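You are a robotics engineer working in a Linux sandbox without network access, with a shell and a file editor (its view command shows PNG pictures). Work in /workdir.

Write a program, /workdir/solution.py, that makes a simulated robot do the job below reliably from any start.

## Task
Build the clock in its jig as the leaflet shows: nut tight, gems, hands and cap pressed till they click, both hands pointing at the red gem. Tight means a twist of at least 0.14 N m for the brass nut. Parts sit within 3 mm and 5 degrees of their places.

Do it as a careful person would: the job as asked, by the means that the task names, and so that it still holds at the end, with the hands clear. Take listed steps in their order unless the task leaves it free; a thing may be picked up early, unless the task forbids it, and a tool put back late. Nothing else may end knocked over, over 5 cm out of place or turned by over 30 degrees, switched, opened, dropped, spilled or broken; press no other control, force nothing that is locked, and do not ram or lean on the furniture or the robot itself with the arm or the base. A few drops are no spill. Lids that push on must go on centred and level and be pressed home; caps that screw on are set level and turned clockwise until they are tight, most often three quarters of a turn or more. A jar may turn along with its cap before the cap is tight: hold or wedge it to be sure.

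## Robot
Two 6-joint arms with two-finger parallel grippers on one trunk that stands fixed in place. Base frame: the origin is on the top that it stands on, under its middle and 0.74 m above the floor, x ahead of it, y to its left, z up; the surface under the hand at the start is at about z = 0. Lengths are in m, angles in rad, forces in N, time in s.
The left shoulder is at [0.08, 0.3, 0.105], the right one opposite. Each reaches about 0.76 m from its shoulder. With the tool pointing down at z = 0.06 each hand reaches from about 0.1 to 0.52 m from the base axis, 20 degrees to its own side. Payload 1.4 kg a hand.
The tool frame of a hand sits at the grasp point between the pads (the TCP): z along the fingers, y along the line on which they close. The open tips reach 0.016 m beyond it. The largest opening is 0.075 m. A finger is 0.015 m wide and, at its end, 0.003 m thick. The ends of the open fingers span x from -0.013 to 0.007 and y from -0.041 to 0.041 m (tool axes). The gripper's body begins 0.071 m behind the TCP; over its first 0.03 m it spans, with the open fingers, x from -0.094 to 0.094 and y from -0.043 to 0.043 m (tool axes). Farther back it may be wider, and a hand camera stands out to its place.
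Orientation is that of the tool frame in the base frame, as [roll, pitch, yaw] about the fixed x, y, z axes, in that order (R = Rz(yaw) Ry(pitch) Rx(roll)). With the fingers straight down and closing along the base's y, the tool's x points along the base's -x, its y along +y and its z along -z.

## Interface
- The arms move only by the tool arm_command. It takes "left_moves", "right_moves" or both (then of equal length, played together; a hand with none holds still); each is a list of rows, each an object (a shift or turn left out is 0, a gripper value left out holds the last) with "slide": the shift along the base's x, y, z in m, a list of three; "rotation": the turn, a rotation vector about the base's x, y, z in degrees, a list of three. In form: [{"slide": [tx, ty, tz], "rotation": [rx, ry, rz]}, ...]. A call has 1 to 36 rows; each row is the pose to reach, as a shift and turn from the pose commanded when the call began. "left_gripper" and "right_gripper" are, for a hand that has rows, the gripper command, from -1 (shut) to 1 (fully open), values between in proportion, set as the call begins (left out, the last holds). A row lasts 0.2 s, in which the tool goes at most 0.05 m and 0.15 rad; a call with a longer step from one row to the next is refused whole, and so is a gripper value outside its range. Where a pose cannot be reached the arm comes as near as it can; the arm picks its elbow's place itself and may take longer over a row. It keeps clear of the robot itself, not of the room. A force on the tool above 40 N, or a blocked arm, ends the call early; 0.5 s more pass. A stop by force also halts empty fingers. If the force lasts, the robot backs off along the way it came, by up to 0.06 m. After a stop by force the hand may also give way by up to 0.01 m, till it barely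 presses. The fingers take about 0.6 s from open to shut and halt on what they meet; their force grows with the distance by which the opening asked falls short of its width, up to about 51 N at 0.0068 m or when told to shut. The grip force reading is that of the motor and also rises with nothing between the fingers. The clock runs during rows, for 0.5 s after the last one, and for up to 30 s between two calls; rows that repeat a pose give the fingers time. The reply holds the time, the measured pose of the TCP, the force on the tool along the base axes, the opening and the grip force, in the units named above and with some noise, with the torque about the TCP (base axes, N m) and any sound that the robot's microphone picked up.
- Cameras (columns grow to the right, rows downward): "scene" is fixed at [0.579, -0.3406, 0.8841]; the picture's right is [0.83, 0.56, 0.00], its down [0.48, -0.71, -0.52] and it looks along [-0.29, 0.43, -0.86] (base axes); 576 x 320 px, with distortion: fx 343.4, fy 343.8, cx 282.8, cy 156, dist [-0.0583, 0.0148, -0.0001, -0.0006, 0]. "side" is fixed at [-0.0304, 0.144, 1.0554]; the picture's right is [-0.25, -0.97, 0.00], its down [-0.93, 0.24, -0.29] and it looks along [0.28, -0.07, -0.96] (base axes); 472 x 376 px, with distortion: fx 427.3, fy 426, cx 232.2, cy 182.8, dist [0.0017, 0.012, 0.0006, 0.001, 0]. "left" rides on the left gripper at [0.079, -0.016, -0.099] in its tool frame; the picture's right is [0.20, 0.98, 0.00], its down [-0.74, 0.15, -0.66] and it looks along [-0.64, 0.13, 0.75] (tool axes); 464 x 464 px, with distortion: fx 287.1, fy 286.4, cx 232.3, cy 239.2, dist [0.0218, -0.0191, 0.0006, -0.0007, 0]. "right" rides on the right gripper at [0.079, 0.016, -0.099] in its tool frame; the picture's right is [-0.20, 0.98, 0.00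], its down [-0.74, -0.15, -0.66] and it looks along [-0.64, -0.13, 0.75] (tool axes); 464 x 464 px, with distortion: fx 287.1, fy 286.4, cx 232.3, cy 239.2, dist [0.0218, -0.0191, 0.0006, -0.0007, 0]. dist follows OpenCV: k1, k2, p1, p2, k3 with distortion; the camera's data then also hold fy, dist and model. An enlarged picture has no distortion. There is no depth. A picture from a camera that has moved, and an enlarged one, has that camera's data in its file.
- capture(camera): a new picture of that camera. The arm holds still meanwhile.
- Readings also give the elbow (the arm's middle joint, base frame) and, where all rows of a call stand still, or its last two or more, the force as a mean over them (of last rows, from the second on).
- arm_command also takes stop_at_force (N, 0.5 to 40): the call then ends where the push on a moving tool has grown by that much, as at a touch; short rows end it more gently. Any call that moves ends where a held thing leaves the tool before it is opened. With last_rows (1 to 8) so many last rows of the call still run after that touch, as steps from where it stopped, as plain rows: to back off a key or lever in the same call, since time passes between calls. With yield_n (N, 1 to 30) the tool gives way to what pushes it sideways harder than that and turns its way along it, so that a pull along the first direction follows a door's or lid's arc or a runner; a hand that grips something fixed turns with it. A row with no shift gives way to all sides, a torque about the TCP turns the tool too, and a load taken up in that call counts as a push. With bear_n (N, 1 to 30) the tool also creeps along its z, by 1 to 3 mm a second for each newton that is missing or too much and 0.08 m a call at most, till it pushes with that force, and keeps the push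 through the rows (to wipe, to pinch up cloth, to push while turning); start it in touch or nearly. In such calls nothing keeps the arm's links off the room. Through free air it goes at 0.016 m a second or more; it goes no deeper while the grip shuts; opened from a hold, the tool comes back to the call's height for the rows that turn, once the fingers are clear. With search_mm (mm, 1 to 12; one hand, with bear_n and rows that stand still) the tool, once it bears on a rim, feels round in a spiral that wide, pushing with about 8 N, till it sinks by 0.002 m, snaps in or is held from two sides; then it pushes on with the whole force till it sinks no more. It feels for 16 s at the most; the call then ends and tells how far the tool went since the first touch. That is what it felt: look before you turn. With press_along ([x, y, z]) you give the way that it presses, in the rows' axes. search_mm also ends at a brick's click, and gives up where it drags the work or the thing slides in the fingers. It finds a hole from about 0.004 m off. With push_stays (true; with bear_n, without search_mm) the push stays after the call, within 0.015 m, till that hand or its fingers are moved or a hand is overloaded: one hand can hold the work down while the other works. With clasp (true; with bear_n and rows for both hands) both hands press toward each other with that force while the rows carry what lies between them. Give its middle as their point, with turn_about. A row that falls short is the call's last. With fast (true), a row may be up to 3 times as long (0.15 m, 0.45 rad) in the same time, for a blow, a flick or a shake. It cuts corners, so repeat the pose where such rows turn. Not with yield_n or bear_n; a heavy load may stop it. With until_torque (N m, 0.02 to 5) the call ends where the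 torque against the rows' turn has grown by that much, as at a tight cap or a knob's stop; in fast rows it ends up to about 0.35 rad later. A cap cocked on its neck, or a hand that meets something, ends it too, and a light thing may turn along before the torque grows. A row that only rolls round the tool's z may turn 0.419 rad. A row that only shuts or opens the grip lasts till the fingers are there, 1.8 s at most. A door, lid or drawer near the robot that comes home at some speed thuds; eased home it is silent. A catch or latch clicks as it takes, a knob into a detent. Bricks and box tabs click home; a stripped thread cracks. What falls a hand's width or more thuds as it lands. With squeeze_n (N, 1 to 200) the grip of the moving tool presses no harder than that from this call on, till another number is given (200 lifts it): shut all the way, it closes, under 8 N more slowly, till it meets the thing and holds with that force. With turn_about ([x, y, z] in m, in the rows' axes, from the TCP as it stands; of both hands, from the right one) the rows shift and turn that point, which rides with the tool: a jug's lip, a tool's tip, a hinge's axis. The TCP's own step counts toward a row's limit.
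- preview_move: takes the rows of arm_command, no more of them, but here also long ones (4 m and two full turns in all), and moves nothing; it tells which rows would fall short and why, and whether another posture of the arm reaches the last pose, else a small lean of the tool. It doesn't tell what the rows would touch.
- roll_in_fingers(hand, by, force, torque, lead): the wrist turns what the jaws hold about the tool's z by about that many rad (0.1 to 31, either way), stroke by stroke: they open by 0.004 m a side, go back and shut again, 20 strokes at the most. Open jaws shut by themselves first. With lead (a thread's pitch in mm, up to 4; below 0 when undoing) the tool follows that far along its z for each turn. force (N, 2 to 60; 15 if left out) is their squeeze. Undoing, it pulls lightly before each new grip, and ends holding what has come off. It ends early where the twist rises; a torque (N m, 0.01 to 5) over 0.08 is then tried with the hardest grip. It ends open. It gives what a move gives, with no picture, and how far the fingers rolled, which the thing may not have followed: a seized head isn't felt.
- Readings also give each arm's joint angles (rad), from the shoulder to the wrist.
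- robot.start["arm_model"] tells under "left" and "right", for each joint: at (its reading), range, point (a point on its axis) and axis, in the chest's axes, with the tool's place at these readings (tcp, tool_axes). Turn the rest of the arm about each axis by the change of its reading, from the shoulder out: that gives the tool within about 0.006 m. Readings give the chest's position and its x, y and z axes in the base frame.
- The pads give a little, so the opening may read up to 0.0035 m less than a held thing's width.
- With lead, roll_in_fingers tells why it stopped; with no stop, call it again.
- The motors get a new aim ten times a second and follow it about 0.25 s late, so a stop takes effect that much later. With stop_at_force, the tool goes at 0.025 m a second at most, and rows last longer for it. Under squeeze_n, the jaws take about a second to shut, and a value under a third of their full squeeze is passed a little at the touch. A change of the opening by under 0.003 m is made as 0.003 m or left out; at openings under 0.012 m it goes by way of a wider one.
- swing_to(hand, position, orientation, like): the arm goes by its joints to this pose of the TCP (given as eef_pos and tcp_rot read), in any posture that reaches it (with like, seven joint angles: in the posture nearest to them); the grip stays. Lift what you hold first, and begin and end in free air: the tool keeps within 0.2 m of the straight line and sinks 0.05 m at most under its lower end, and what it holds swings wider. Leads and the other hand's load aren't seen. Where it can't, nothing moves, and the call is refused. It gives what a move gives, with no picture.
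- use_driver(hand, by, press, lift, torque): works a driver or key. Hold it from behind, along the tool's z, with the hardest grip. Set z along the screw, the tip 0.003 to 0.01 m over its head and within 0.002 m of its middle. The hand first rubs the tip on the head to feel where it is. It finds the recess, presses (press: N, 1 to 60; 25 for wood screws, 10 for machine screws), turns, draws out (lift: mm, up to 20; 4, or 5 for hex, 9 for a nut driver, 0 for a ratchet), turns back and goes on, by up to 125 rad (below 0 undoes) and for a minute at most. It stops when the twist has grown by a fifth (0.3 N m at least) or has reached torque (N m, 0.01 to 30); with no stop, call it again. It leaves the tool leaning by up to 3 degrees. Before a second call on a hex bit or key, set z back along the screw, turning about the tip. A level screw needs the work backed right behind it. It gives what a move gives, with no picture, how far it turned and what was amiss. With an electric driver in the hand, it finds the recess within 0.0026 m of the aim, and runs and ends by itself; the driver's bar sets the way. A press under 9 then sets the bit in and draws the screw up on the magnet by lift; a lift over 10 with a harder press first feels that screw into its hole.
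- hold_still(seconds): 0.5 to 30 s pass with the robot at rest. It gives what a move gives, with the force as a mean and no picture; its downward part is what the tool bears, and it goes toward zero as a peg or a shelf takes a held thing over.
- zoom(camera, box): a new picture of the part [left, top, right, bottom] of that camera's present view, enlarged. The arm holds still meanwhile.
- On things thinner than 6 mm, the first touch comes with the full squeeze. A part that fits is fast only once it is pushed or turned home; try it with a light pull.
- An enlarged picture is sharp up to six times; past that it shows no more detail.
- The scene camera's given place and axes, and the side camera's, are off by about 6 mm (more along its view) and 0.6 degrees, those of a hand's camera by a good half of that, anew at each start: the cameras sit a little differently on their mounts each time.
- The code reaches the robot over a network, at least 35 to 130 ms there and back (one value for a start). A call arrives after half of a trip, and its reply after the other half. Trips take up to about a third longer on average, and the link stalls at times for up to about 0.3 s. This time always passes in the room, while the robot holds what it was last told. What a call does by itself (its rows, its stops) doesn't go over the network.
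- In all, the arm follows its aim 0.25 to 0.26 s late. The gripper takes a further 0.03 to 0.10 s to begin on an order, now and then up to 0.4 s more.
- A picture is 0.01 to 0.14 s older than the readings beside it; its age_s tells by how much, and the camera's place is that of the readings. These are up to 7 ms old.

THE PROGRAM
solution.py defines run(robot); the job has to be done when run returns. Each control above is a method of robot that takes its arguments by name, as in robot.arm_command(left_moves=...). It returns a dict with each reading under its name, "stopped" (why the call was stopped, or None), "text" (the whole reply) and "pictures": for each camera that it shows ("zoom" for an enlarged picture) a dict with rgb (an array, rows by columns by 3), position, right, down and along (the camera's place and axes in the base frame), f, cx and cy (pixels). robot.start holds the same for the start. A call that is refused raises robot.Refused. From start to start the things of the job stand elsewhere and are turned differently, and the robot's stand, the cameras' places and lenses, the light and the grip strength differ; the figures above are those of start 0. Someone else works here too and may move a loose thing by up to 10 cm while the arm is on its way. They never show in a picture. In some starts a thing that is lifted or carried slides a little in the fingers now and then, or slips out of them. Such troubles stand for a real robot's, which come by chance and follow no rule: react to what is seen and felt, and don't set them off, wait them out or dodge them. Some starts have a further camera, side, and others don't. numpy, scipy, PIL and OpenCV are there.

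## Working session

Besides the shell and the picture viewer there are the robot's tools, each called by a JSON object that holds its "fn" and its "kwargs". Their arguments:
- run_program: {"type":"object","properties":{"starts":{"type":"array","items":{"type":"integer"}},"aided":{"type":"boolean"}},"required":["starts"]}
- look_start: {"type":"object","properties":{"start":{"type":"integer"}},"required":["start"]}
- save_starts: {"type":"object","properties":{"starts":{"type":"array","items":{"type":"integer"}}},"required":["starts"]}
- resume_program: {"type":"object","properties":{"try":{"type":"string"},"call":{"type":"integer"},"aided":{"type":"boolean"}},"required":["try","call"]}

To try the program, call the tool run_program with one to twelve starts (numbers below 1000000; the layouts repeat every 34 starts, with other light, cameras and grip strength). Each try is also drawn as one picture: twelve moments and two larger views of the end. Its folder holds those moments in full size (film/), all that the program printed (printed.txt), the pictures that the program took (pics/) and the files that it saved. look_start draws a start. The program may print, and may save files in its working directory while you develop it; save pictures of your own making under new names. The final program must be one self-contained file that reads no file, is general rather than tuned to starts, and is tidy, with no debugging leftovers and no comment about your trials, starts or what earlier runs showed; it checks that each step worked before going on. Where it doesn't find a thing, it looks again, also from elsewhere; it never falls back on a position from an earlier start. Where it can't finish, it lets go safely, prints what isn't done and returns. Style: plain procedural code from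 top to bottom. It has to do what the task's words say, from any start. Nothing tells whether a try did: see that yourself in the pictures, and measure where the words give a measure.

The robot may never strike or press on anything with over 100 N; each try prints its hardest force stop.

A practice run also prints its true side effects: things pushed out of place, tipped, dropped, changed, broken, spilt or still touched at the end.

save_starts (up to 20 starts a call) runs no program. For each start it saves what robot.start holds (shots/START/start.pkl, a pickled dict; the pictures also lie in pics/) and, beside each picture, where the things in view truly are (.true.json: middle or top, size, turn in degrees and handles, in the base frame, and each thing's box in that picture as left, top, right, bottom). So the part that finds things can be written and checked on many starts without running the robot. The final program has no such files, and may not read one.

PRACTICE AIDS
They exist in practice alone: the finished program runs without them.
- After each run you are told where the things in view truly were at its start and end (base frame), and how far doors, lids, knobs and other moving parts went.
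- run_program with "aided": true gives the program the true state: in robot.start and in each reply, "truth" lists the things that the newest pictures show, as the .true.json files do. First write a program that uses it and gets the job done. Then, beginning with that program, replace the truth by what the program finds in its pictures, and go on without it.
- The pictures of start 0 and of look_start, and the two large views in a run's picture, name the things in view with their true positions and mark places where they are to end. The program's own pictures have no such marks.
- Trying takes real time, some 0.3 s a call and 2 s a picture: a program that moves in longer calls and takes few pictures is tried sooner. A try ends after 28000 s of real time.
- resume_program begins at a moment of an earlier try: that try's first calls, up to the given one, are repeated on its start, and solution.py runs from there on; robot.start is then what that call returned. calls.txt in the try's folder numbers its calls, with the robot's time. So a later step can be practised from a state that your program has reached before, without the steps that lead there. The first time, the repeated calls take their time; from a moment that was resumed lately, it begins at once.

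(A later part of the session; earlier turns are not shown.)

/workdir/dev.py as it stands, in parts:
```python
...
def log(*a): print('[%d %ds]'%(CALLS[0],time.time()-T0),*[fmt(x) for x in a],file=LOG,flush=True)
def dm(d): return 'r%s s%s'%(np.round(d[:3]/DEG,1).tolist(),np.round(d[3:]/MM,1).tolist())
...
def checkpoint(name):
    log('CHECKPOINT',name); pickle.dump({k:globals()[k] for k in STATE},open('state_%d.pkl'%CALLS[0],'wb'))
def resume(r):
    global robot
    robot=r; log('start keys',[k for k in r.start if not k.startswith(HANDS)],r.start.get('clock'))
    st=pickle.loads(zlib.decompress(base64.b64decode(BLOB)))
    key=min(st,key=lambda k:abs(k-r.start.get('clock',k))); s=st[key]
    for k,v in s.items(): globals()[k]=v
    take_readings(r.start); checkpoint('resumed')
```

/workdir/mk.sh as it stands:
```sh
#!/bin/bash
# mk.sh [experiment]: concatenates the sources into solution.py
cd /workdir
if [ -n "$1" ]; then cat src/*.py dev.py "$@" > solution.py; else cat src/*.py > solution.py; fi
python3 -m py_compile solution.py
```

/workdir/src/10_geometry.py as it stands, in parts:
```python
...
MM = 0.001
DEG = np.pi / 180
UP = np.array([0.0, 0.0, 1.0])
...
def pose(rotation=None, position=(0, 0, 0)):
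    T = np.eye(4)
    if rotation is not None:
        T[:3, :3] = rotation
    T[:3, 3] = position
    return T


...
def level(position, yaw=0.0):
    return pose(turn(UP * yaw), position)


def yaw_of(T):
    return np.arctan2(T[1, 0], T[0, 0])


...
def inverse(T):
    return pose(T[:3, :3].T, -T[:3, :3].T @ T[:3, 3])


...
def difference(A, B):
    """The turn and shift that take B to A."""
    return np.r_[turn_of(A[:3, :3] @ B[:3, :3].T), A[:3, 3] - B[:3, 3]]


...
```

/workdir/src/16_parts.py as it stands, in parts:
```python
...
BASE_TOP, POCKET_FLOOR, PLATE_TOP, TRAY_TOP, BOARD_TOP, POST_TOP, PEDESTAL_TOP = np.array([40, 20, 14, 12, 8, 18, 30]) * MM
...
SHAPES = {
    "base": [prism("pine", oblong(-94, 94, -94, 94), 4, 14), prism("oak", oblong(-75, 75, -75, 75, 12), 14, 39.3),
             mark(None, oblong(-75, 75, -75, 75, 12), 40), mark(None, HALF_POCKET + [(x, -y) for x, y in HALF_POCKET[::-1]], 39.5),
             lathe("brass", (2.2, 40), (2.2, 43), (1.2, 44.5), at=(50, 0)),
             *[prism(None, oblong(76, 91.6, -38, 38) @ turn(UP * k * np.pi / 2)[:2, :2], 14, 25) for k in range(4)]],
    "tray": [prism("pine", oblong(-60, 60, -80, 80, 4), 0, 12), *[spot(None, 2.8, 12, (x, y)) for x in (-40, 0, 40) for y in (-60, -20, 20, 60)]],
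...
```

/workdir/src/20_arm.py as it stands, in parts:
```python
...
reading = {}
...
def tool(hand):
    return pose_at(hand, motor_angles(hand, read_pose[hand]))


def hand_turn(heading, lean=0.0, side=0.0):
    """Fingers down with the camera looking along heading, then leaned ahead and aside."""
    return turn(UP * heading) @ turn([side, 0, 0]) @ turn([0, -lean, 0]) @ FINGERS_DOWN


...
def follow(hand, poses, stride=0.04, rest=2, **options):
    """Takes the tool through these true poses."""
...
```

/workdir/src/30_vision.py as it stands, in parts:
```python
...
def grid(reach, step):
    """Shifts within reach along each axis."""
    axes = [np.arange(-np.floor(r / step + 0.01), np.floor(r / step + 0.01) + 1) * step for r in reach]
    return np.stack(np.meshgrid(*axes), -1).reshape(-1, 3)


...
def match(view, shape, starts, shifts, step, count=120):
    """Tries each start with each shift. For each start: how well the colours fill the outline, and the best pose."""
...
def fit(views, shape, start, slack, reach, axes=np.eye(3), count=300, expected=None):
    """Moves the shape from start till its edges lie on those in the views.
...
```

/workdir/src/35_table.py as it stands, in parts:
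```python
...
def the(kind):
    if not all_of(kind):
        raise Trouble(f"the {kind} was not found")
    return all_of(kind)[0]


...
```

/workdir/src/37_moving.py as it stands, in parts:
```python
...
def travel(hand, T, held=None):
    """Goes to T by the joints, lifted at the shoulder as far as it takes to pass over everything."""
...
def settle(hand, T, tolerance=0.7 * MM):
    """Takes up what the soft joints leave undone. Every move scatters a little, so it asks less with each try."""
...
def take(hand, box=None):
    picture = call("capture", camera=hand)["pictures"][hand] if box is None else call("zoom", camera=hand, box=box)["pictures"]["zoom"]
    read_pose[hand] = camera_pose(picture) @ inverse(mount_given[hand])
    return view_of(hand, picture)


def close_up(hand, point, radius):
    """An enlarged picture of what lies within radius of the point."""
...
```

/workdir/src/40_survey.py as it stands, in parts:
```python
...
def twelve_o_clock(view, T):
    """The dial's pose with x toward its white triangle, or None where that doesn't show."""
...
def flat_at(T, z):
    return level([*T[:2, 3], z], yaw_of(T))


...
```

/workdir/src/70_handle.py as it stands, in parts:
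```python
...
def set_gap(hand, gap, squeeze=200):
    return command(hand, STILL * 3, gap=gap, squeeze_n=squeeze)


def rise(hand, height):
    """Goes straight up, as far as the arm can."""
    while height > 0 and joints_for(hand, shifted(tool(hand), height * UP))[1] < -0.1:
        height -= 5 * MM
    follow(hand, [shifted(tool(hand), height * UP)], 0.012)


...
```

```bash
cd /workdir && cat src/50_search.py src/60_plan.py src/70_handle.py src/75_dial.py
```

```text
# ---------------------------------------------------------------- looking round

def look_from_above(hand, point, aside=0.0):
    T = viewpoint(hand, point, room_around(things), aside=aside)
    if T is None:
        return None
    park(partner(hand))
    travel(hand, T)
    return take(hand)


def search(kinds, near, seen=()):
    """Looks over the table, nearest to a point first, till a thing of one of these kinds is noted."""
    spots = [0.28, the("base").T[1, 3], 0] + grid([0.24, 0.44, 0], 0.04)
    spots[:, 2] = height_at(floor_map(), spots)
    spots = spots[spots[:, 2] < 0.05]
    views = list(seen)
    while not any(all_of(kind) for kind in kinds):
        for view in views:
            sight = spots - view.eye
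            spots = spots[~(in_sight(view, spots, 8 * MM) & (np.linalg.norm(sight, axis=1) < 0.31) & (unit(sight) @ view.T[:3, 2] > 0.8))]
        if not len(spots):
            return False
        spots = spots[np.argsort(np.linalg.norm((spots - near)[:, :2], axis=1))]
        spot, spots = spots[0], spots[1:]
        hand = min(HANDS, key=lambda hand: abs(np.linalg.norm(spot - ARM_BASE[hand]) - 0.25))
        views = list(filter(None, [look_from_above(hand, spot)]))
        for kind in set(kinds) & set(LARGE):
            find_large(views, kind, LEVEL)
        find_small(views)
    return True


def survey():
    """Calibrates both arms and their cameras, and notes where everything lies."""
    for hand in HANDS:
        mount_given[hand] = inverse(read_pose[hand]) @ camera_pose(robot.start["pictures"][hand])
        first = view_of(hand, robot.start["pictures"][hand])
        lenses[hand] = Record(K=first.K, dist=first.dist, size=np.array(first.rgb.shape[1::-1]))
        follow(hand, [shifted(tool(hand), [-0.03, 0, 0.15 - tool(hand)[2, 3]])], gap=FULL_GAP)
    views = []
    for hand, bearings in (("right", (-10, 30, 70)), ("left", (-70, -30, 10, 50))):
        for bearing in np.array(bearings) * DEG:
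            travel(hand, pose(hand_turn(bearing, 3 * DEG), placed(level(ARM_BASE[hand], bearing), [0.21, 0, 0.175])))
            views.append(take(hand))
        own = views[-len(bearings):]
        learn_colour_cast(own)
        find_fingers([refreshed(view) for view in own])
        if hand == "right":
            park(hand)
    for kind in ("base", "tray", "dial"):
        find_large([refreshed(view) for view in views], kind, ROUGH)
    base = the("base").T[:3, 3]
    dial = the("dial").T[:3, 3] if all_of("dial") else base + [0.04, 0.27, 0.03]
    tray = the("tray").T[:3, 3] + TRAY_TOP * UP if all_of("tray") else base + [-0.04, -0.23, 0]
    board = base + [0.12, -0.24, BOARD_TOP]
    for hand, point, aside in (("left", dial, 50), ("left", dial, -40), ("left", base + BASE_TOP * UP, 50), ("left", base + BASE_TOP * UP, -50),
                               ("left", tray, 0), ("left", board, 0), ("right", base + BASE_TOP * UP, 0), ("right", tray, -50),
                               ("right", tray, 50), ("right", board, 0), ("right", board + [-0.09, -0.13, 0], 0)):
        views += filter(None, [look_from_above(hand, point, aside * DEG)])
    take_bearings(views, (0.03, 6 * MM))
    for kind, near in (("dial", dial), ("tray", tray), ("board", board)):
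        if not all_of(kind):
            find_large(views[7:], kind, LEVEL)
    take_bearings(views, (3 * MM,))
    for kind, near in (("dial", dial), ("tray", tray), ("board", board)):
        search([kind], near)
    find_small(views)
    return views


# ---------------------------------------------------------------- choosing grasps

# Width between the pads, and how high over the part's underside the finger tips end, in mm; the squeeze in N.
GRIPS = {"movement": (8, 19, 200), "rubber washer": (24, -2.5, 7), "steel washer": (22, -2.5, 20), "nut": (22, 1, 200),
         "hour hand": (14, 1.2, 200), "minute hand": (14, 1.2, 200), "cap": (13, 1.2, 200), **dict.fromkeys(GEMS, (16, 1.2, 200))}
HOVER = 0.022


def width_of(kind):
    return GRIPS[kind][0] * MM


def open_gap(kind):
    return width_of(kind) + (14 if kind == "movement" else 9) * MM


def grasp(kind, azimuth, lean, higher):
    """A pose of the tool in the part's frame."""
    R = hand_turn(azimuth, lean)
    across, depth = 0.0, 3.5 * MM
    if abs(lean) < 38 * DEG:
        across = np.clip(8 * np.sin(lean), -3, 3) * MM
        depth = (waist(kind)[2] - GRIPS[kind][1] * MM - (6.25 * MM - abs(across)) * abs(np.sin(lean))) / np.cos(lean)
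    return pose(R, waist(kind) - R @ [0.25 * MM + across, 0, 0.016 - depth + higher])


def strain(hand, T, rise, margin):
    """How awkward it is to hold T and to rise from it; infinite where the joints have less than margin left."""
    (q, low), (_, high) = joints_for(hand, T), joints_for(hand, shifted(T, rise * UP))
    room = min(low, high)
    return np.inf if room < margin else 2 * max(0.3 - room, 0) + 0.06 * abs(q[5]) + 0.15 * abs(q[4])


def ways_to_pick(thing, room):
    """Yields the grasps that can be reached, the easiest first."""
    kind, T = thing.kind, thing.T
    if kind not in POINTED:
        T = pose(turn(UP * np.arctan2(T[1, 2], T[0, 2])) @ turn([0, tilt_of(T), 0]), T[:3, 3])
    ways = []
    for azimuth in (-15, 0, 15, 165, 180, 195) if "hand" in kind else range(0, 360, 15):
        for lean in range(-180, 180, 5):
            R = T[:3, :3] @ hand_turn(azimuth * DEG, lean * DEG)
            if R[2, 2] < -np.cos(41 * DEG) and abs(R[2, 1]) < 0.2:
                G = T @ grasp(kind, azimuth * DEG, lean * DEG, 0)
                for hand in HANDS:
                    cost = strain(hand, G, HOVER, 0.06) + abs(lean) * DEG + 0.3 * np.arccos(-R[2, 2]) + 3 * abs(R[2, 1])
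                    if np.linalg.norm((tool(hand) - G)[:3, 3]) < 0.05:
                        cost += 0.4 * np.linalg.norm(difference(tool(hand), G)[:3]) - 0.4
                    ways += [(cost + 0.4 * higher, hand, azimuth, lean, higher) for higher in (0, 1, 2, 3) if cost < np.inf]
    for cost, hand, azimuth, lean, higher in sorted(ways):
        G = T @ grasp(kind, azimuth * DEG, lean * DEG, higher * MM)
        if fits(room, G, open_gap(kind)):
            yield Record(cost=cost, hand=hand, T=G, inside=inverse(G) @ T, lean=lean * DEG, key=(hand, lean, azimuth * (kind in POINTED)))


def way_to_set(hand, kind, inside, step, room, margin):
    """The easiest pose of the tool that puts the held part in one of the step's free seats, or None."""
    ways = []
    for seat in step.seats:
        for spin in [0] if kind in POINTED else range(0, 360, 10):
            spun = seat @ level((0, 0, 0), spin * DEG)
            T = step.host.T @ spun @ inverse(inside)
            ways.append(Record(cost=strain(hand, T, step.entry + 0.012, margin), seat=seat, spun=spun, T=T))
    for way in sorted(ways, key=lambda way: way.cost):
        if way.cost < np.inf and fits(room, shifted(way.T, 8 * MM * UP), open_gap(kind)):
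            return way
    return None


def free_spots(thing):
    """Free places on the table that both arms reach, the best first."""
    spots = [0.27, 0.0, 0] + grid([0.17, 0.3, 0], 0.01)
    taken = height_map([rest for rest in things if rest is not thing], 0.07 if thing.kind in POINTED else 0.04)
    spots = spots[height_at(taken, spots) == 0]
    left, right = (np.linalg.norm(spots - ARM_BASE[hand], axis=1) for hand in HANDS)
    spots, chosen = spots[np.argsort(np.maximum(left, right - 0.04))], []
    for spot in spots:
        if len(chosen) < 6 and all(np.linalg.norm(spot - rest) > 0.04 for rest in chosen):
            chosen.append(spot)
    return chosen


def way_to_lay(hand, kind, inside, spots, room, margin):
    """A pose of the tool that lays the held part on the table, as upright as can be and handy for the left arm."""
    ways = []
    for rank, spot in enumerate(spots):
        for heading in bearing_of(hand, spot) + np.arange(-105, 106, 15) * DEG:
            for lean in np.arange(-35, 41, 5) * DEG:
                R = hand_turn(heading, lean) @ inside[:3, :3]
                cost = 2 * tilt_of(R) + 0.3 * abs(lean) + 0.04 * rank
                if kind in POINTED:
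                    cost += 8 * tilt_of(R) + 0.6 * abs(wrap(yaw_of(R) - bearing_of("left", spot)))
                ways.append((cost, spot, R))
    best = None
    for cost, spot, R in sorted(ways, key=lambda way: way[0]):
        if best and cost > best.cost:
            break
        T = by_waist(kind, R, spot + UP * waist_height(kind, R, 0.0)) @ inverse(inside)
        cost += strain(hand, T, HOVER, margin)
        if cost < (best.cost if best else np.inf) and fits(room, shifted(T, (3 if "washer" in kind else 1) * MM * UP), open_gap(kind)):
            best = Record(cost=cost, T=T)
    return best


def plan(thing, step):
    """A grasp that takes the part straight to a seat, else one that lays it handier on the table, else None."""
    room = room_around([rest for rest in things if rest is not thing])
    picks, best, endings = [], None, {}
    for pick in ways_to_pick(thing, room):
        if best and pick.cost > best.total:
            break
        picks.append(pick)
        if abs(pick.lean) < 33 * DEG and thing.kind != "gem":
            if pick.key not in endings:
                endings[pick.key] = way_to_set(pick.hand, thing.kind, pick.inside, step, room, 0.08)
            pick.total, pick.direct = pick.cost + (endings[pick.key].cost if endings[pick.key] else np.inf), True
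            if pick.total < (best.total if best else np.inf):
                best = pick
    if best and best.total < 1.6:
        return best
    spots, tried = free_spots(thing), set()
    for pick in picks:
        if pick.key not in tried and len(tried) < 6:
            tried.add(pick.key)
            laying = way_to_lay(pick.hand, thing.kind, pick.inside, spots, room, 0.06)
            if laying and 1.0 + 0.5 * (pick.cost + laying.cost) < (best.total if best else np.inf):
                best = Record(**{**vars(pick), "total": 1.0 + 0.5 * (pick.cost + laying.cost), "direct": False})
    return best


# ---------------------------------------------------------------- picking up and setting in

STILL = [np.zeros(6)]


def gap_of(hand):
    return reading[hand + "_finger_gap"]


def set_gap(hand, gap, squeeze=200):
    return command(hand, STILL * 3, gap=gap, squeeze_n=squeeze)


def rise(hand, height):
    """Goes straight up, as far as the arm can."""
    while height > 0 and joints_for(hand, shifted(tool(hand), height * UP))[1] < -0.1:
        height -= 5 * MM
    follow(hand, [shifted(tool(hand), height * UP)], 0.012)


def span_of(kind):
    """The middle of the part in its own frame, and how far it reaches from there."""
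    corners = corners_of(kind)
    middle = (corners.min(0) + corners.max(0)) / 2
    return middle, np.linalg.norm(corners - middle, axis=1).max()


def inspect(hand, thing):
    """Takes a close look at a resting part. Returns whether it is there."""
    middle, span = span_of(thing.kind)
    view, floors = close_up(hand, placed(thing.T, middle), span + 0.016), floor_map()
    for kind in dict.fromkeys([thing.kind, *GEMS] if thing.kind in GEMS else [thing.kind]):
        found = locate(view, kind, ways_to_rest(view, kind, centre(thing), floors), 0.013, floors)
        if found and found.kind != kind:
            found = locate(view, found.kind, ways_to_rest(view, found.kind, centre(found), floors), 0.004, floors)
        if found and found.quality > 0.4:
            log("inspect", found.kind, found.T, "q", found.quality, "s", found.score, "moved", (centre(found) - centre(thing)) / MM)
            thing.T, thing.kind = found.T, found.kind
            for twin in things[:]:
                if twin is not thing and twin.kind in GEMS and not twin.fixed and np.linalg.norm(centre(twin) - centre(thing)) < 0.011:
                    forget(twin)
            return True
    log("inspect failed", thing.kind, found and (found.quality, found.score))
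    return False


def reach_for(hand, T, held=None):
    miss = difference(T, tool(hand))
    if np.linalg.norm(miss[3:]) > 0.015 or np.linalg.norm(miss[:3]) > 12 * DEG:
        park(partner(hand))
        travel(hand, T, held)
    settle(hand, T, 1.5 * MM)


def pick_up(thing, step):
    """Grips and lifts the part. Returns how it is held, or None where it isn't as it was thought to be."""
    kind, pick = thing.kind, plan(thing, step)
    for _ in range(4):
        if pick is None:
            raise Trouble(f"the {kind} lies where it cannot be gripped")
        hand = pick.hand
        log("plan", kind, thing.T, hand, pick.T, "lean", pick.lean / DEG, "direct", pick.direct, pick.total)
        if opening[hand] != open_gap(kind):
            set_gap(hand, open_gap(kind))
        reach_for(hand, shifted(pick.T, HOVER * UP))
        if not inspect(hand, thing):
            forget(thing)
            return None
        if thing.kind != kind:
            return None
        pick = plan(thing, step)
        miss = pick and difference(shifted(pick.T, HOVER * UP), tool(pick.hand))
        if pick and pick.hand == hand and np.linalg.norm(miss[3:]) < 7 * MM and np.linalg.norm(miss[:3]) < 12 * DEG:
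            break
    else:
        return None
    settle(hand, shifted(pick.T, 0.012 * UP), 1 * MM)
    settle(hand, pick.T)
    inside = inverse(tool(hand)) @ thing.T
    log("at grasp", dm(difference(pick.T, tool(hand))))
    set_gap(hand, 0.0, GRIPS[kind][2])
    log("gap", gap_of(hand) / MM, reading[hand + "_grasp_force"], dm(difference(pick.T, tool(hand))))
    if not -3.8 * MM < gap_of(hand) - width_of(kind) < 1.5 * MM:
        set_gap(hand, open_gap(kind))
        rise(hand, HOVER)
        return None
    squared = turn_onto(inside[:3, 2], inside[:3, 2] * [1, 0, 1]) @ inside[:3, :3]
    held = Record(hand=hand, thing=thing, direct=pick.direct, inside=by_waist(kind, squared, placed(inside, waist(kind)) * [1, 0, 1]))
    rise(hand, HOVER)
    return held


def check_grip(held):
    """Looks how the part sits in the fingers now. Raises Trouble where it has gone."""
    hand, kind = held.hand, held.thing.kind
    if gap_of(hand) < width_of(kind) - 4.5 * MM:
        raise Trouble(f"the {kind} slipped out of the fingers")
    middle, span = span_of(kind)
    view = close_up(hand, placed(tool(hand) @ held.inside, middle), span + 0.008)
    expected = view.tool @ held.inside
    starts = [by_waist(kind, turn(view.tool[:3, 1] * tip * DEG) @ expected[:3, :3] @ turn(UP * spin * DEG), placed(expected, waist(kind)))
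              for tip in (0, -8, 8, -18, 18, -30, 30) for spin in ((0, -7, 7) if kind in POINTED else (0,))]
    slack = [1.5 * DEG, 5 * DEG, 5 * DEG if kind in POINTED else 1.5 * DEG, 1.5 * MM, 1 * MM, 2 * MM]
    ranked = overlay(view, kind, starts, 6 * MM)
    found = max((fit_small(view, kind, T, slack, 1.5 * MM, view.tool[:3, :3], expected) for T in [expected] + [T for _, T in ranked[:2]]),
                key=lambda found: found.quality + found.score)
    log("in hand", kind, "q", found.quality, "s", found.score, dm(difference(inverse(view.tool) @ found.T, held.inside)), placed(inverse(view.tool) @ found.T, waist(kind)) / MM)
    if found.quality > 0.3:
        held.inside = inverse(view.tool) @ found.T
    held.thing.T = view.tool @ held.inside
    return view


def check_host(hand, host, reach):
    """Takes the place of the base or the dial anew, as this hand's camera sees it from where it is."""
    view = take(hand)
    found = fit([view], SHAPES[host.kind], host.T, [0.7 * DEG, 0.7 * DEG, 2 * DEG, 4 * MM, 4 * MM, 2 * MM], reach)
    log("host", host.kind, "q", found.quality, dm(difference(found.T, host.T)))
    if found.quality > 0.35:
        host.T = found.T
    return view


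def let_go(held, height=HOVER):
    held.thing.T = tool(held.hand) @ held.inside
    set_gap(held.hand, open_gap(held.thing.kind))
    rise(held.hand, height)


def lay_down(held):
    """Lays the part on the table."""
    hand, thing = held.hand, held.thing
    room = room_around([rest for rest in things if rest is not thing])
    way = way_to_lay(hand, thing.kind, held.inside, free_spots(thing), room, 0.02)
    if way is None:
        raise Trouble(f"there is no room to lay the {thing.kind} down")
    log("lay", way.T, way.T @ held.inside)
    reach_for(hand, shifted(way.T, HOVER * UP), held)
    check_grip(held)
    lowest = min(clearance(room.fine, placed(way.T, points)) for points in (placed(held.inside, corners_of(thing.kind)), gripper_points(width_of(thing.kind))[0]))
    settle(hand, shifted(way.T, -lowest * UP), 1 * MM)
    let_go(held)
    if not inspect(hand, thing):
        forget(thing)


def line_up(held, step, way, heights):
    """Brings the part over its seat and down through these heights, looking at both before each move."""
    for i, height in enumerate(heights):
        for _ in range(3):
            check_host(held.hand, step.host, 3 * MM if i else 5 * MM)
            check_grip(held)
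            seat = step.host.T @ way.spun
            if held.thing.kind not in POINTED:
                seat = seat @ level((0, 0, 0), yaw_of(inverse(seat) @ held.thing.T))
            off = placed(inverse(seat), held.thing.T[:3, 3])
            log("off", off / MM, dm(difference(held.thing.T, seat))[:24])
            lined_up = np.hypot(*off[:2]) < 2.5 * MM
            settle(held.hand, seat @ pose(None, UP * (height if lined_up else max(height, off[2]))) @ inverse(held.inside), 0.4 * MM)
            log("settled", placed(inverse(seat), (tool(held.hand) @ held.inside)[:3, 3]) / MM)
            if lined_up:
                break
    return seat


def height_over(seat, held):
    return placed(inverse(seat), (tool(held.hand) @ held.inside)[:3, 3])[2]


def press(hand, force, search=None):
    options = {"search_mm": search} if search else {}
    return command(hand, STILL * (4 if search else 15), bear_n=force, press_along=[0, 0, -1], **options)


# ---------------------------------------------------------------- the dial: pinched at its rim by the left hand, watched by the right

RIM_GAP, RIM_BITE, RIM_CLEAR = 0.022, 0.011, -0.014


def rim_grasp(angle, slant, pitch, bite=RIM_BITE):
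    """A pose of the tool in the dial's frame: at this angle round the rim, slanted from the radius and pitched down, camera up."""
    R = turn(UP * (angle + slant + np.pi)) @ turn([0, pitch, 0]) @ np.array([[0.0, 0, 1], [-1, 0, 0], [0, -1, 0]])
    return pose(R, turn(UP * angle) @ [DIAL_RADIUS - bite, 0, 2 * MM] - 0.014 * R[:, 2])


def ways_to_pinch(D, slant, angles, pitches, gap, heights, lift):
    """For the dial at D: the costs, angles and pitches of the grasps that can be reached, left, and lifted."""
    ways = []
    for angle in np.array(angles) * DEG:
        for pitch in np.array(pitches) * DEG:
            poses = [D @ rim_grasp(angle, slant, pitch, bite) for bite in (RIM_BITE, RIM_CLEAR)]
            room = min(joints_for("left", shifted(T, height * UP))[1] for T in poses for height in (0, lift))
            if room > 0.04 and all(clearance(heights, placed(T, gripper_points(gap)[1])) > 2 * MM for T in poses):
                ways.append((4 * max(0.22 - room, 0) + pitch, angle, pitch))
    return ways


def plan_dial(dial, seat):
    """How to pinch the dial where it lies and at its seat, so that little is left to turn."""
    heights, plans = height_map([thing for thing in things if thing is not dial], 4 * MM), []
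    for slant in np.arange(-20, 71, 10) * DEG:
        picks = ways_to_pinch(dial.T, slant, range(0, 360, 5), (16, 20, 24), RIM_GAP, heights, 0.06)
        sets = ways_to_pinch(shifted(seat, 4 * MM * UP), slant, range(60, 300, 5), (6, 8, 10, 13), 0.012, heights, 0.06)
        plans += [(pick[0] + 2 * put[0] + 0.15 * abs(slant) + 0.3 * abs(wrap(pick[1] - put[1])) + 0.3 * abs(np.sin(2 * put[1])), slant, pick[1:], put[1:])
                  for pick in picks for put in sets]
    if not plans:
        raise Trouble("the dial lies where it cannot be gripped")
    return min(plans)[1:]


def watch(thing, T, slack, reach):
    """Where the right camera shows the thing, which is about at T."""
    view = close_up("right", T[:3, 3], 0.135)
    starts = [T @ level((0, 0, 0), a * DEG) for a in (-6, -3, 0, 3, 6)]
    start = match(view, SHAPES[thing.kind], starts, grid([reach, reach, 0], reach / 4) @ view.T[:3, :3].T, reach / 4)[0][1]
    found = fit([view], SHAPES[thing.kind], start, slack, 4 * MM)
    log("watch", thing.kind, found.quality, found.T, dm(difference(found.T, T)))
    if found.quality < 0.35:
        raise Trouble(f"the {thing.kind} is not where it should be")
    return found.T
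```

```bash
cd /workdir && cat dev.py exp.py res.py vis.py m1.py c1.py; sed -n '/^def run/,$p' runs/011_start0/solution.py | cut -c1-220; ls runs/011_start0 runs/015_start0
```

```text
import pickle, time, base64, zlib, traceback
LOG=open('log.txt','w'); REC=open('rec.pkl','wb'); CALLS=[0]; T0=time.time()
def fmt(x):
    if isinstance(x,np.ndarray): return np.round(x,1).tolist() if x.ndim==1 else where(x)
    return round(float(x),2) if isinstance(x,(float,np.floating)) else x
def where(T): return '(%.1f %.1f %.1f y%.1f t%.1f)'%(*T[:3,3]/MM,yaw_of(T)/DEG,tilt_of(T)/DEG)
def log(*a): print('[%d %ds]'%(CALLS[0],time.time()-T0),*[fmt(x) for x in a],file=LOG,flush=True)
def dm(d): return 'r%s s%s'%(np.round(d[:3]/DEG,1).tolist(),np.round(d[3:]/MM,1).tolist())
def slim(r): return {**r,'pictures':{k:{**p,'rgb':None} for k,p in r.get('pictures',{}).items()}}
plain_call=call
def call(control,**a):
    if CALLS[0]==0 and REC.tell()==0: pickle.dump(robot.start,REC)
    CALLS[0]+=1
    try: r=plain_call(control,**a)
    except Trouble as e:
        pickle.dump((control,a,str(e)),REC); REC.flush(); log('REFUSED',e); raise
    pickle.dump((control,a,slim(r)),REC); REC.flush()
    extra={k:v for k,v in r.items() if 'cx and cy' not in k and not k.startswith(HANDS+('chest',)) and k not in('text','clock','pictures','truth','arm_model','taken') and v is not None}
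    if extra: log('  >',control,{k:v for k,v in a.items() if 'moves' not in k},extra)
    return r
STATE=('things','fixes','arm_error','mount_error','mount_given','table_colour','opening','lenses','reading','read_pose')
def checkpoint(name):
    log('CHECKPOINT',name); pickle.dump({k:globals()[k] for k in STATE},open('state_%d.pkl'%CALLS[0],'wb'))
def resume(r):
    global robot
    robot=r; log('start keys',[k for k in r.start if not k.startswith(HANDS)],r.start.get('clock'))
    st=pickle.loads(zlib.decompress(base64.b64decode(BLOB)))
    key=min(st,key=lambda k:abs(k-r.start.get('clock',k))); s=st[key]
    for k,v in s.items(): globals()[k]=v
    take_readings(r.start); checkpoint('resumed')
def run(r):
    resume(r)
    base,dial=the('base'),the('dial'); seat=base.T@level(BASE_TOP*UP); hand='left'
    def see():
        dial.T=watch(dial,dial.T,[4*DEG]*2+[20*DEG]+[.01]*3,0.006); log('dial on seat',inverse(seat)@dial.T)
    see(); set_gap(hand,0)
    at=lambda a,z,rad: seat@level((0,0,0),a)@pose(hand_turn(-np.pi/2),[rad,0,z+0.016])
    for k in range(3):
        need=-yaw_of(inverse(seat)@dial.T)
        if dial.T[2,3]<0.042: break
        a0=150*DEG-need/2
        if k==0: travel(hand,at(a0,0.03,0.105))
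        settle(hand,at(a0,0.002,0.105),1*MM); take(hand)
        follow(hand,[at(a0,0.002,0.095)],0.003); log('pressed',inverse(seat)@tool(hand),reading['left_contact_force']); 
        follow(hand,[at(a0+x,0.002,0.095) for x in np.linspace(0,need,12)[1:]]); log('turned',inverse(seat)@tool(hand),reading['left_contact_force']); 
        dial.T=dial.T@level((0,0,0),need); see(); take(hand)
        follow(hand,[at(a0+need,0.002,0.105)],0.003); see()
    rise(hand,0.04); see(); take(hand); checkpoint('turned')
# res.py run:call [run:call ...] -> blob.py with the checkpoints, keyed by clock
from vis import *
import zlib,base64
out={}
for a in sys.argv[1:]:
    run,n=a.split(':'); n=int(n); R=state(run,n)
    for c in R.calls[:n]:
        if isinstance(c[2],dict): take_readings(c[2])
    clock=[c[2]['clock'] for c in R.calls[:n] if isinstance(c[2],dict) and 'clock' in c[2]][-1]
    out[clock]=pickle.loads(pickle.dumps({k:globals()[k] for k in ('things','arm_error','mount_error','mount_given','table_colour','opening','lenses','reading','read_pose')}))
    print(a,'-> call',len(open(R.dir+'/calls.txt').readlines())-len(R.calls)+n,clock,[(t.kind,t.fixed) for t in things if t.fixed])
open('blob.py','w').write('BLOB=%r\n'%base64.b64encode(zlib.compress(pickle.dumps(out))))
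# offline helpers: from vis import *
import glob,pickle,sys,time
exec(''.join(open(f).read() for f in sorted(glob.glob('/workdir/src/*.py'))))
from mont import mont
np.set_printoptions(precision=2,suppress=True,linewidth=170)
def begin(start):
    take_readings(start)
    for h in HANDS:
        if h in start['pictures']:
            mount_given[h]=inverse(read_pose[h])@camera_pose(start['pictures'][h]); f=view_of(h,start['pictures'][h]); lenses[h]=Record(K=f.K,dist=f.dist,size=np.array(f.rgb.shape[1::-1]))
def draw(view,items,scale=1,crop=None,flip=True):
    im=cv2.resize(view.raw[:,:,::-1].astype(np.uint8),None,fx=scale,fy=scale,interpolation=cv2.INTER_CUBIC); allp=[]
    for shape,T in items:
        P,N,C=outline_of(view,shape,T,600); P=P[in_sight(view,P)]
        uv=(project(view,P)+.5)*scale-.5; allp.append(uv)
        for u in uv: cv2.circle(im,tuple(np.round(u*16).astype(int)),8,(0,255,0),-1,cv2.LINE_AA,4)
    if crop and allp and len(np.concatenate(allp)):
        a=np.concatenate(allp); c=(a.min(0)+a.max(0))/2; r=int(np.ptp(a,axis=0).max()/2*1.25+8)
        im=cv2.resize(cv2.getRectSubPix(im,(2*r,2*r),tuple(map(float,c))),(crop,crop),interpolation=cv2.INTER_AREA)
    return im[::-1,::-1].copy() if flip else im
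def text(im,s):
    cv2.putText(im,str(s),(3,13),0,.45,(0,0,0),3); cv2.putText(im,str(s),(3,13),0,.45,(0,255,255),1); return im
from replay import Replay
def state(run,n=None):
    """loads the last checkpoint at or before call n; returns the Replay"""
    R=Replay(run); begin(R.start); fs=sorted((int(f.split('_')[-1][:-4]),f) for f in glob.glob(R.dir+'/state_*.pkl'))
    fs=[f for k,f in fs if n is None or k<=n]
    if fs:
        for k,v in pickle.load(open(fs[-1],'rb')).items():
            g=globals().get(k,{})
            if isinstance(g,list): g[:]=v
            else: g.update(v)
    return R
def view_at(R,n):
    for c in R.calls[max(n-12,0):n]:
        if isinstance(c[2],dict): take_readings(c[2])
    r=R.reply(n)
    return view_of(R.calls[n-1][1]['camera'],list(r['pictures'].values())[0])
def pictures_of(R): return [i+1 for i in sorted(R.pic)]
import json
def truth_list(s): return list({(t['name'],tuple(t['centre'])):t for f in glob.glob(f'/workdir/shots/{int(s)%34}/pics/*.true.json') for t in json.load(open(f))['things']}.values())
def truth(s): return {t['name']:t for t in truth_list(s)}
# m1.py run "[calls]" [size] [cols]: raw pictures
from vis import *
R=state(sys.argv[1]); ims=[]; sz=int(sys.argv[3]) if len(sys.argv)>3 else 320
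for n in eval(sys.argv[2],{'P':pictures_of(R)}):
    v=view_at(R,n); ims.append(text(cv2.resize(draw(v,[]),(sz,sz),interpolation=cv2.INTER_AREA),f'{n} {v.camera[0]}'))
mont(ims,'v/a.png',int(sys.argv[4]) if len(sys.argv)>4 else 5)
# c1.py run a b : per call, the asked step and what the arm did
from vis import *
R=state(sys.argv[1]); a,b=int(sys.argv[2]),int(sys.argv[3]); prev={}
for i,(name,args,r) in enumerate(R.calls[:b]):
    if not isinstance(r,dict): print(i+1,r); continue
    before={h:read_pose[h].copy() for h in read_pose}; take_readings(r)
    for h,p in r['pictures'].items():
        read_pose[args['camera']]=camera_pose(p)@inverse(mount_given[args['camera']])
    if i+1<a: continue
    h=args.get('camera') or args.get('hand') or ('left' if 'left_moves' in args else 'right')
    d=difference(read_pose[h],before[h]); rows=args.get(h+'_moves')
    print(i+1,name[:7],h[0],'t%.1f'%r.get('clock',0),rows and (len(rows),np.round(np.array(rows[-1]['slide'])/MM,1).tolist()),'did',np.round(d[3:]/MM,1),'at',np.round(tool(h)[:3,3]/MM,1),'F',r.get(h+'_contact_force'),r.get('stopped') or '',{k:v for k,v in args.items() if 'moves' not in k and k not in('camera','box')} or '', 'q',np.round(motor_angles(h,read_pose[h]),2) if len(sys.argv)>4 else '')
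def run(r):
    resume(r)
    base,dial=the('base'),the('dial')
    step=Record(host=base,seats=[level((POCKET_FLOOR+.016)*UP)],entry=0.039)
    held=pick_up(the('rubber washer'),step); check_grip(held)
    room=room_around([t for t in things if t is not held.thing and not t.fixed])
    way=way_to_set(held.hand,'rubber washer',held.inside,step,room,0.01)
    reach_for(held.hand,shifted(way.T,0.048*UP),held)
    seat=line_up(held,step,way,[0.042,0.022])
    settle(held.hand,seat@pose(None,UP*8*MM)@inverse(held.inside),1*MM,2); log(height_over(seat,held)/MM); check_grip(held)
    let_go(held,0.045); held.thing.fixed=True; take(held.hand); checkpoint('rubber')
    seat=base.T@level(BASE_TOP*UP)
    slant,pick,put=plan_dial(dial,seat); log('dial plan',slant/DEG,np.array(pick)/DEG,np.array(put)/DEG)
    park('left')
    T=viewpoint('right',seat[:3,3],room_around(things+[Record(kind='dial',T=shifted(seat,0.1*UP))]),0.33); log('observer',T)
    travel('right',T)
    shown=watch(base,base.T,[2*DEG]*3+[.01]*3,0.008); fix=base.T@inverse(shown)
    hand='left'; set_gap(hand,RIM_GAP)
    outside=lambda: dial.T@rim_grasp(pick[0],slant,pick[1],RIM_CLEAR)
    travel(hand,shifted(outside(),0.05*UP)); check_host(hand,dial,6*MM)
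    follow(hand,[outside()],0.012); settle(hand,outside(),1.5*MM,2); check_host(hand,dial,4*MM)
    G=dial.T@rim_grasp(pick[0],slant,pick[1]); settle(hand,G,1*MM,3); log('at grasp',dm(difference(G,tool(hand)))); take(hand)
    set_gap(hand,0,12); log('gap',gap_of(hand)/MM,dm(difference(G,tool(hand)))); take(hand)
    follow(hand,[shifted(G,0.07*UP)],0.008); log('gap',gap_of(hand)/MM); set_gap(hand,0); log('gap',gap_of(hand)/MM); take(hand)
    held=Record(hand=hand,thing=dial,inside=inverse(rim_grasp(pick[0],slant,0)))
    note('pedestal',flat_at(dial.T,0))
    goal=seat@rim_grasp(put[0],slant,put[1])@held.inside
    R=goal[:3,:3]; log('goal',goal)
    travel(hand,pose(R,seat[:3,3]+0.055*UP)@inverse(held.inside),held); take(hand)
    for h in (0.045,0.042,0.028,0.018,0.010):
        dial.T=fix@watch(dial,inverse(fix)@tool(hand)@held.inside,[4*DEG]*3+[.01]*3,0.012)
        new=inverse(tool(hand))@dial.T; log('inside change',dm(difference(new,held.inside)),'off',placed(inverse(seat),dial.T[:3,3])/MM); held.inside=new
        T=pose(goal[:3,:3]@(rim_grasp(pick[0],slant,0))[:3,:3],(0,0,0)); T[:3,3]=seat[:3,3]+h*UP-T[:3,:3]@held.inside[:3,3]
        settle(hand,T,0.7*MM,3); log('settled',dm(difference(T,tool(hand))),joints_for(hand,T)[1],reading['left_contact_force'])
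    dial.T=fix@watch(dial,inverse(fix)@tool(hand)@held.inside,[4*DEG]*3+[.01]*3,0.012); take(hand)
    set_gap(hand,0.010)
    low=shifted(seat@rim_grasp(put[0],slant,put[1]),4*MM*UP); follow(hand,[low],0.005); log('low',dm(difference(low,tool(hand))),reading['left_contact_force']); take(hand)
    dial.T=fix@watch(dial,inverse(fix)@flat_at(dial.T,0.042),[4*DEG]*3+[.01]*3,0.012)
    out=shifted(seat@rim_grasp(put[0],slant,put[1],RIM_CLEAR),4*MM*UP); follow(hand,[out,shifted(out,0.06*UP)],0.008)
    dial.T=fix@watch(dial,inverse(fix)@flat_at(dial.T,0.042),[4*DEG]*3+[.01]*3,0.012); log(inverse(seat)@dial.T); checkpoint('dial')
runs/011_start0:
calls.txt
film
film.png
log.txt
pics
printed.txt
rec.pkl
solution.py
state_0.pkl
state_33.pkl
state_79.pkl

runs/015_start0:
calls.txt
film
film.png
log.txt
pics
printed.txt
rec.pkl
solution.py
state_0.pkl
state_34.pkl
```

View /workdir/runs/015_start0/film.png

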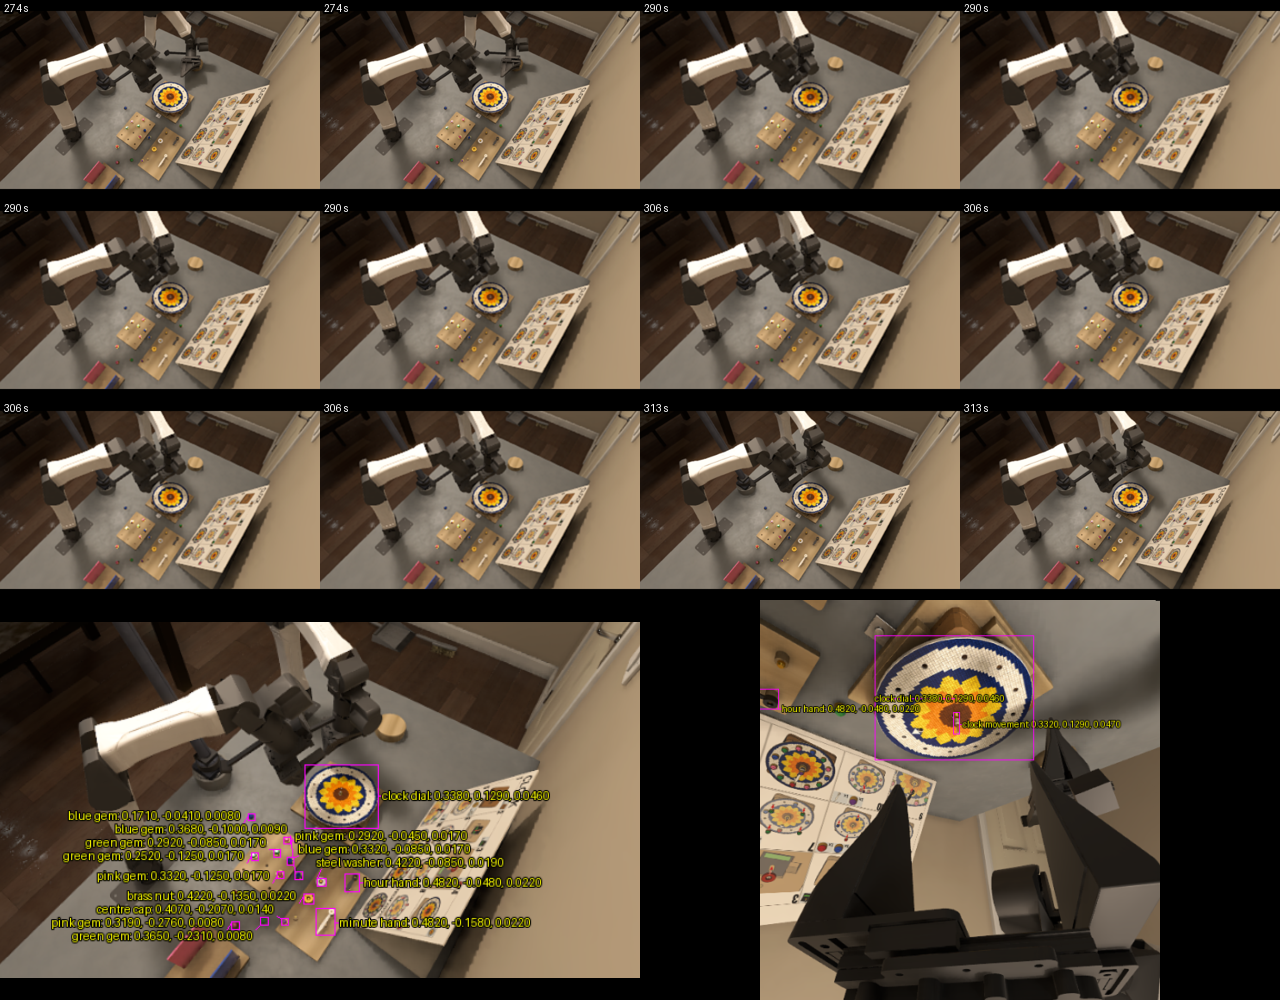

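```bash
cd /workdir && cat runs/015_start0/log.txt | cut -c1-200 | head -50; cat runs/014_start0/log.txt | cut -c1-250 | head -30; tail -32 runs/011_start0/log.txt | cut -c1-200
```

```text
[0 0s] start keys ['stopped', 'text', 'clock', 'chest position', 'chest axes', '1.86 times; it has an f, cx and cy of its own', 'pictures', 'arm_model'] 274.1
[0 0s] CHECKPOINT resumed
[1 0s] watch dial 0.61 (325.1 134.1 44.6 y-30.4 t2.8) r[0.2, 0.1, -0.0] s[2.7, -0.6, 0.8]
[1 0s] dial on seat (2.2 0.4 4.6 y-31.1 t3.1)
[7 8s] pressed (-70.0 70.9 16.5 y-136.1 t179.3) [-2.2, 2.0, -0.6]
[8 13s] turned (-90.1 24.5 17.8 y-104.6 t178.9) [1.1, 0.3, 1.4]
[9 14s] watch dial 0.37 (327.3 132.4 44.0 y9.3 t3.0) r[-0.4, -0.2, 8.5] s[2.2, -1.7, -0.5]
[9 14s] dial on seat (4.4 -1.3 4.1 y8.6 t3.3)
[12 17s] watch dial 0.38 (327.8 132.8 43.6 y10.3 t3.1) r[0.1, -0.1, 1.0] s[0.5, 0.4, -0.5]
[12 17s] dial on seat (4.8 -0.9 3.7 y9.6 t3.4)
[18 22s] pressed (-87.2 39.6 18.0 y-115.6 t179.9) [-1.6, 1.5, -0.8]
[19 25s] turned (-76.2 53.6 17.9 y-124.1 t179.8) [-0.7, 0.5, -1.4]
[20 25s] watch dial 0.38 (327.5 132.3 44.3 y9.0 t2.9) r[-0.6, 0.1, 8.2] s[-0.3, -0.5, 0.7]
[20 25s] dial on seat (4.5 -1.4 4.4 y8.3 t3.2)
[23 27s] watch dial 0.39 (327.5 132.3 44.2 y9.2 t2.9) r[0.1, -0.0, 0.2] s[0.1, -0.1, -0.1]
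[23 27s] dial on seat (4.6 -1.4 4.3 y8.5 t3.2)
[26 30s] pressed (-86.7 41.6 17.9 y-115.9 t179.8) [-0.1, -0.5, 0.6]
[27 32s] turned (-80.0 52.2 17.4 y-123.1 t179.8) [-1.7, 0.7, -1.4]
[28 32s] watch dial 0.39 (327.5 132.3 44.2 y9.0 t2.9) r[-0.5, -0.0, 8.3] s[-0.1, 0.1, -0.1]
[28 32s] dial on seat (4.5 -1.4 4.3 y8.3 t3.2)
[31 34s] watch dial 0.39 (327.6 132.5 44.0 y9.5 t3.1) r[0.1, -0.1, 0.5] s[0.2, 0.2, -0.2]
[31 34s] dial on seat (4.7 -1.2 4.1 y8.8 t3.4)
[33 35s] watch dial 0.38 (327.2 132.0 44.8 y9.9 t2.9) r[-0.4, 0.2, 0.4] s[-0.4, -0.6, 0.8]
[33 35s] dial on seat (4.2 -1.7 4.9 y9.2 t3.2)
[34 36s] CHECKPOINT turned
[0 122s] start keys ['stopped', 'text', 'clock', 'chest position', 'chest axes', '1.86 times; it has an f, cx and cy of its own', 'pictures', 'arm_model'] 274.1
[0 122s] CHECKPOINT resumed
[1 122s] watch dial 0.6 (325.2 134.3 44.4 y-30.4 t2.8) r[0.2, 0.1, 0.0] s[2.8, -0.4, 0.6]
[1 122s] dial on seat (2.3 0.6 4.5 y-31.1 t3.1)
[5 128s] CHECKPOINT over
[6 132s] pressed (-44.7 44.9 22.8 y134.3 t179.3) [0.2, -0.8, 2.9]
[7 133s] watch dial 0.47 (325.3 134.4 44.3 y-30.4 t2.9) r[0.0, -0.1, -0.1] s[0.1, 0.1, -0.0]
[7 133s] dial on seat (2.4 0.7 4.4 y-31.1 t3.2)
[8 138s] turned (-51.4 34.0 22.3 y149.0 t178.8) [3.4, -0.3, 3.5]
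[9 139s] watch dial 0.47 (324.8 133.1 44.4 y-28.9 t2.8) r[-0.1, 0.0, 1.5] s[-0.4, -1.3, 0.0]
[9 139s] dial on seat (1.9 -0.6 4.5 y-29.6 t3.1)
[10 145s] turned (-61.6 10.8 21.8 y171.4 t179.6) [2.3, 0.9, 5.7]
[11 146s] watch dial 0.44 (325.0 132.5 44.4 y-25.5 t2.9) r[-0.2, -0.1, 3.4] s[0.1, -0.5, 0.0]
[11 146s] dial on seat (2.0 -1.2 4.5 y-26.2 t3.2)
[13 148s] watch dial 0.55 (325.0 132.6 44.4 y-25.5 t2.8) r[-0.0, 0.0, -0.0] s[0.1, 0.1, -0.0]
[13 148s] dial on seat (2.1 -1.1 4.5 y-26.2 t3.1)
[14 149s] CHECKPOINT turned
[33 164s] CHECKPOINT rubber
[33 165s] dial plan 30.0 [120.0, 16.0] [90.0, 13.0]
[34 170s] observer (252.2 31.1 210.3 y-121.2 t150.0)
[36 175s] watch base 0.48 (325.2 133.1 0.6 y0.7 t0.5) r[0.2, 0.1, 0.0] s[2.5, -0.5, 0.7]
[39 178s] host dial q 0.54 r[-0.1, -0.3, 0.3] s[-0.1, 0.0, 3.8]
[42 180s] host dial q 0.43 r[0.2, 0.2, 0.4] s[-0.7, 1.5, -0.2]
[45 183s] at grasp r[-0.2, -0.1, -0.1] s[-0.6, -1.1, -0.1]
[47 186s] gap 6.3 r[0.8, 1.3, -0.8] s[-2.1, -1.4, -7.0]
[49 190s] gap 4.0
[50 192s] gap 3.9
[51 193s] goal (321.6 135.6 23.6 y-28.7 t13.1)
[54 201s] watch dial 0.52 (328.2 135.8 89.2 y-27.9 t14.3) r[0.4, -0.0, -0.5] s[-2.5, 0.4, -3.8]
[54 201s] inside change r[-0.3, 0.4, 0.3] s[1.9, 4.1, -0.7] off [2.4, 2.9, 48.6]
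[57 207s] settled r[0.1, 0.1, -0.1] s[-0.2, 0.2, -0.1] 0.27 [1.0, -1.0, -2.9]
[58 208s] watch dial 0.53 (325.2 132.6 86.1 y-29.1 t13.5) r[-0.1, 0.3, -0.1] s[-0.7, -0.0, 0.2]
[58 208s] inside change r[-0.1, 0.1, -0.3] s[0.6, -0.1, -0.4] off [-0.6, -0.3, 45.5]
[59 209s] settled r[0.1, -0.2, 0.1] s[-0.6, 0.0, -0.1] 0.27 [-0.6, -2.0, -1.7]
[60 210s] watch dial 0.51 (326.3 133.1 83.3 y-29.2 t13.6) r[-0.0, -0.1, 0.0] s[0.3, 0.4, 0.6]
[60 210s] inside change r[0.1, -0.0, 0.1] s[-0.4, -0.5, -0.3] off [0.5, 0.2, 42.8]
[63 215s] settled r[-0.2, 0.7, 0.1] s[-0.3, 0.1, 0.8] 0.27 [0.0, 1.3, -0.2]
[64 216s] watch dial 0.51 (326.3 132.8 67.6 y-29.1 t13.5) r[0.1, -0.1, 0.0] s[0.4, -0.1, 0.1]
[64 216s] inside change r[-0.0, -0.1, 0.1] s[-0.3, -0.2, 0.2] off [0.6, -0.1, 27.1]
[67 224s] settled r[0.5, 0.1, 0.4] s[1.1, 1.0, -1.5] 0.27 [-0.3, 0.0, -1.4]
[68 225s] watch dial 0.55 (323.4 131.6 61.2 y-29.7 t12.9) r[-0.3, 0.0, -0.0] s[-0.4, -0.1, 0.3]
[68 225s] inside change r[0.2, 0.1, -0.2] s[0.4, -0.2, -0.2] off [-2.3, -1.3, 20.7]
[71 235s] settled r[0.9, -0.0, 0.5] s[0.2, 0.8, -2.6] 0.27 [-0.2, -0.8, 4.0]
[72 235s] watch dial 0.53 (323.7 131.3 58.7 y-30.1 t11.3) r[-1.5, -0.3, -0.1] s[-0.8, -0.5, 4.1]
[75 241s] low r[-0.4, -0.5, -0.0] s[-2.3, 0.1, 0.7] [-0.6, -0.7, 1.6]
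[77 242s] watch dial 0.5 (324.8 132.2 45.0 y-30.0 t2.5) r[-1.1, -2.4, 0.2] s[1.1, 0.9, 2.3]
[79 245s] watch dial 0.51 (325.0 134.0 44.4 y-30.4 t2.8) r[0.0, -2.9, -0.4] s[0.2, 1.8, 1.7]
[79 245s] (-0.5 1.1 3.8 y-31.1 t3.2)
[79 245s] CHECKPOINT dial
```

```bash
cd /workdir && cat > exp.py <<'EOF'
def run(r):
    resume(r)
    base,dial=the('base'),the('dial'); seat=base.T@level(BASE_TOP*UP); hand='left'
    def see():
        view=close_up('right',seat[:3,3],0.135)
        starts=[flat_at(dial.T,0.042)@level((0,0,0),a*DEG) for a in range(-15,15,3)]
        T=match(view,SHAPES['dial'],starts,grid([0.006,0.006,0],0.002),0.002)[0][1]
        T=fit([view],SHAPES['dial'],T,[4*DEG]*3+[.01]*3,4*MM).T
        T12=twelve_o_clock(view,T); 
        f=fit([view],SHAPES['dial'],T if T12 is None else T12,[4*DEG]*3+[.01]*3,2*MM); dial.T=f.T
        b=fit([view],SHAPES['base'],base.T,[1*DEG]*3+[.005]*3,4*MM)
        log('dial on seat',inverse(seat)@dial.T,f.quality,T12 is not None,'base',b.quality,dm(difference(b.T,base.T)))
    see(); set_gap(hand,0)
    at=lambda a,z,rad: seat@level((0,0,0),a)@pose(hand_turn(-np.pi/2),[rad,0,z+0.016])
    for k in range(4):
        need=-yaw_of(inverse(seat)@dial.T)
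        if dial.T[2,3]<0.042: break
        a0=90*DEG-need/2
        if k==0: travel(hand,at(a0,0.03,0.110))
        settle(hand,at(a0,-0.004,0.110),1.5*MM); take(hand)
        follow(hand,[at(a0,-0.004,0.094)],0.004); log('pressed',inverse(seat)@tool(hand),reading['left_contact_force']); see()
        follow(hand,[at(a0+x,-0.004,0.094) for x in np.linspace(0,need,12)[1:]]); log('turned',inverse(seat)@tool(hand),reading['left_contact_force']); 
        see(); take(hand)
        follow(hand,[at(a0+need,-0.004,0.110)],0.004); see()
    rise(hand,0.04); see(); take(hand); checkpoint('turned')
EOF
python3 res.py 011_start0:79 && ./mk.sh blob.py exp.py
```

```text
011_start0:79 -> call 157 274.1 [('rubber washer', True), ('movement', True)]
```

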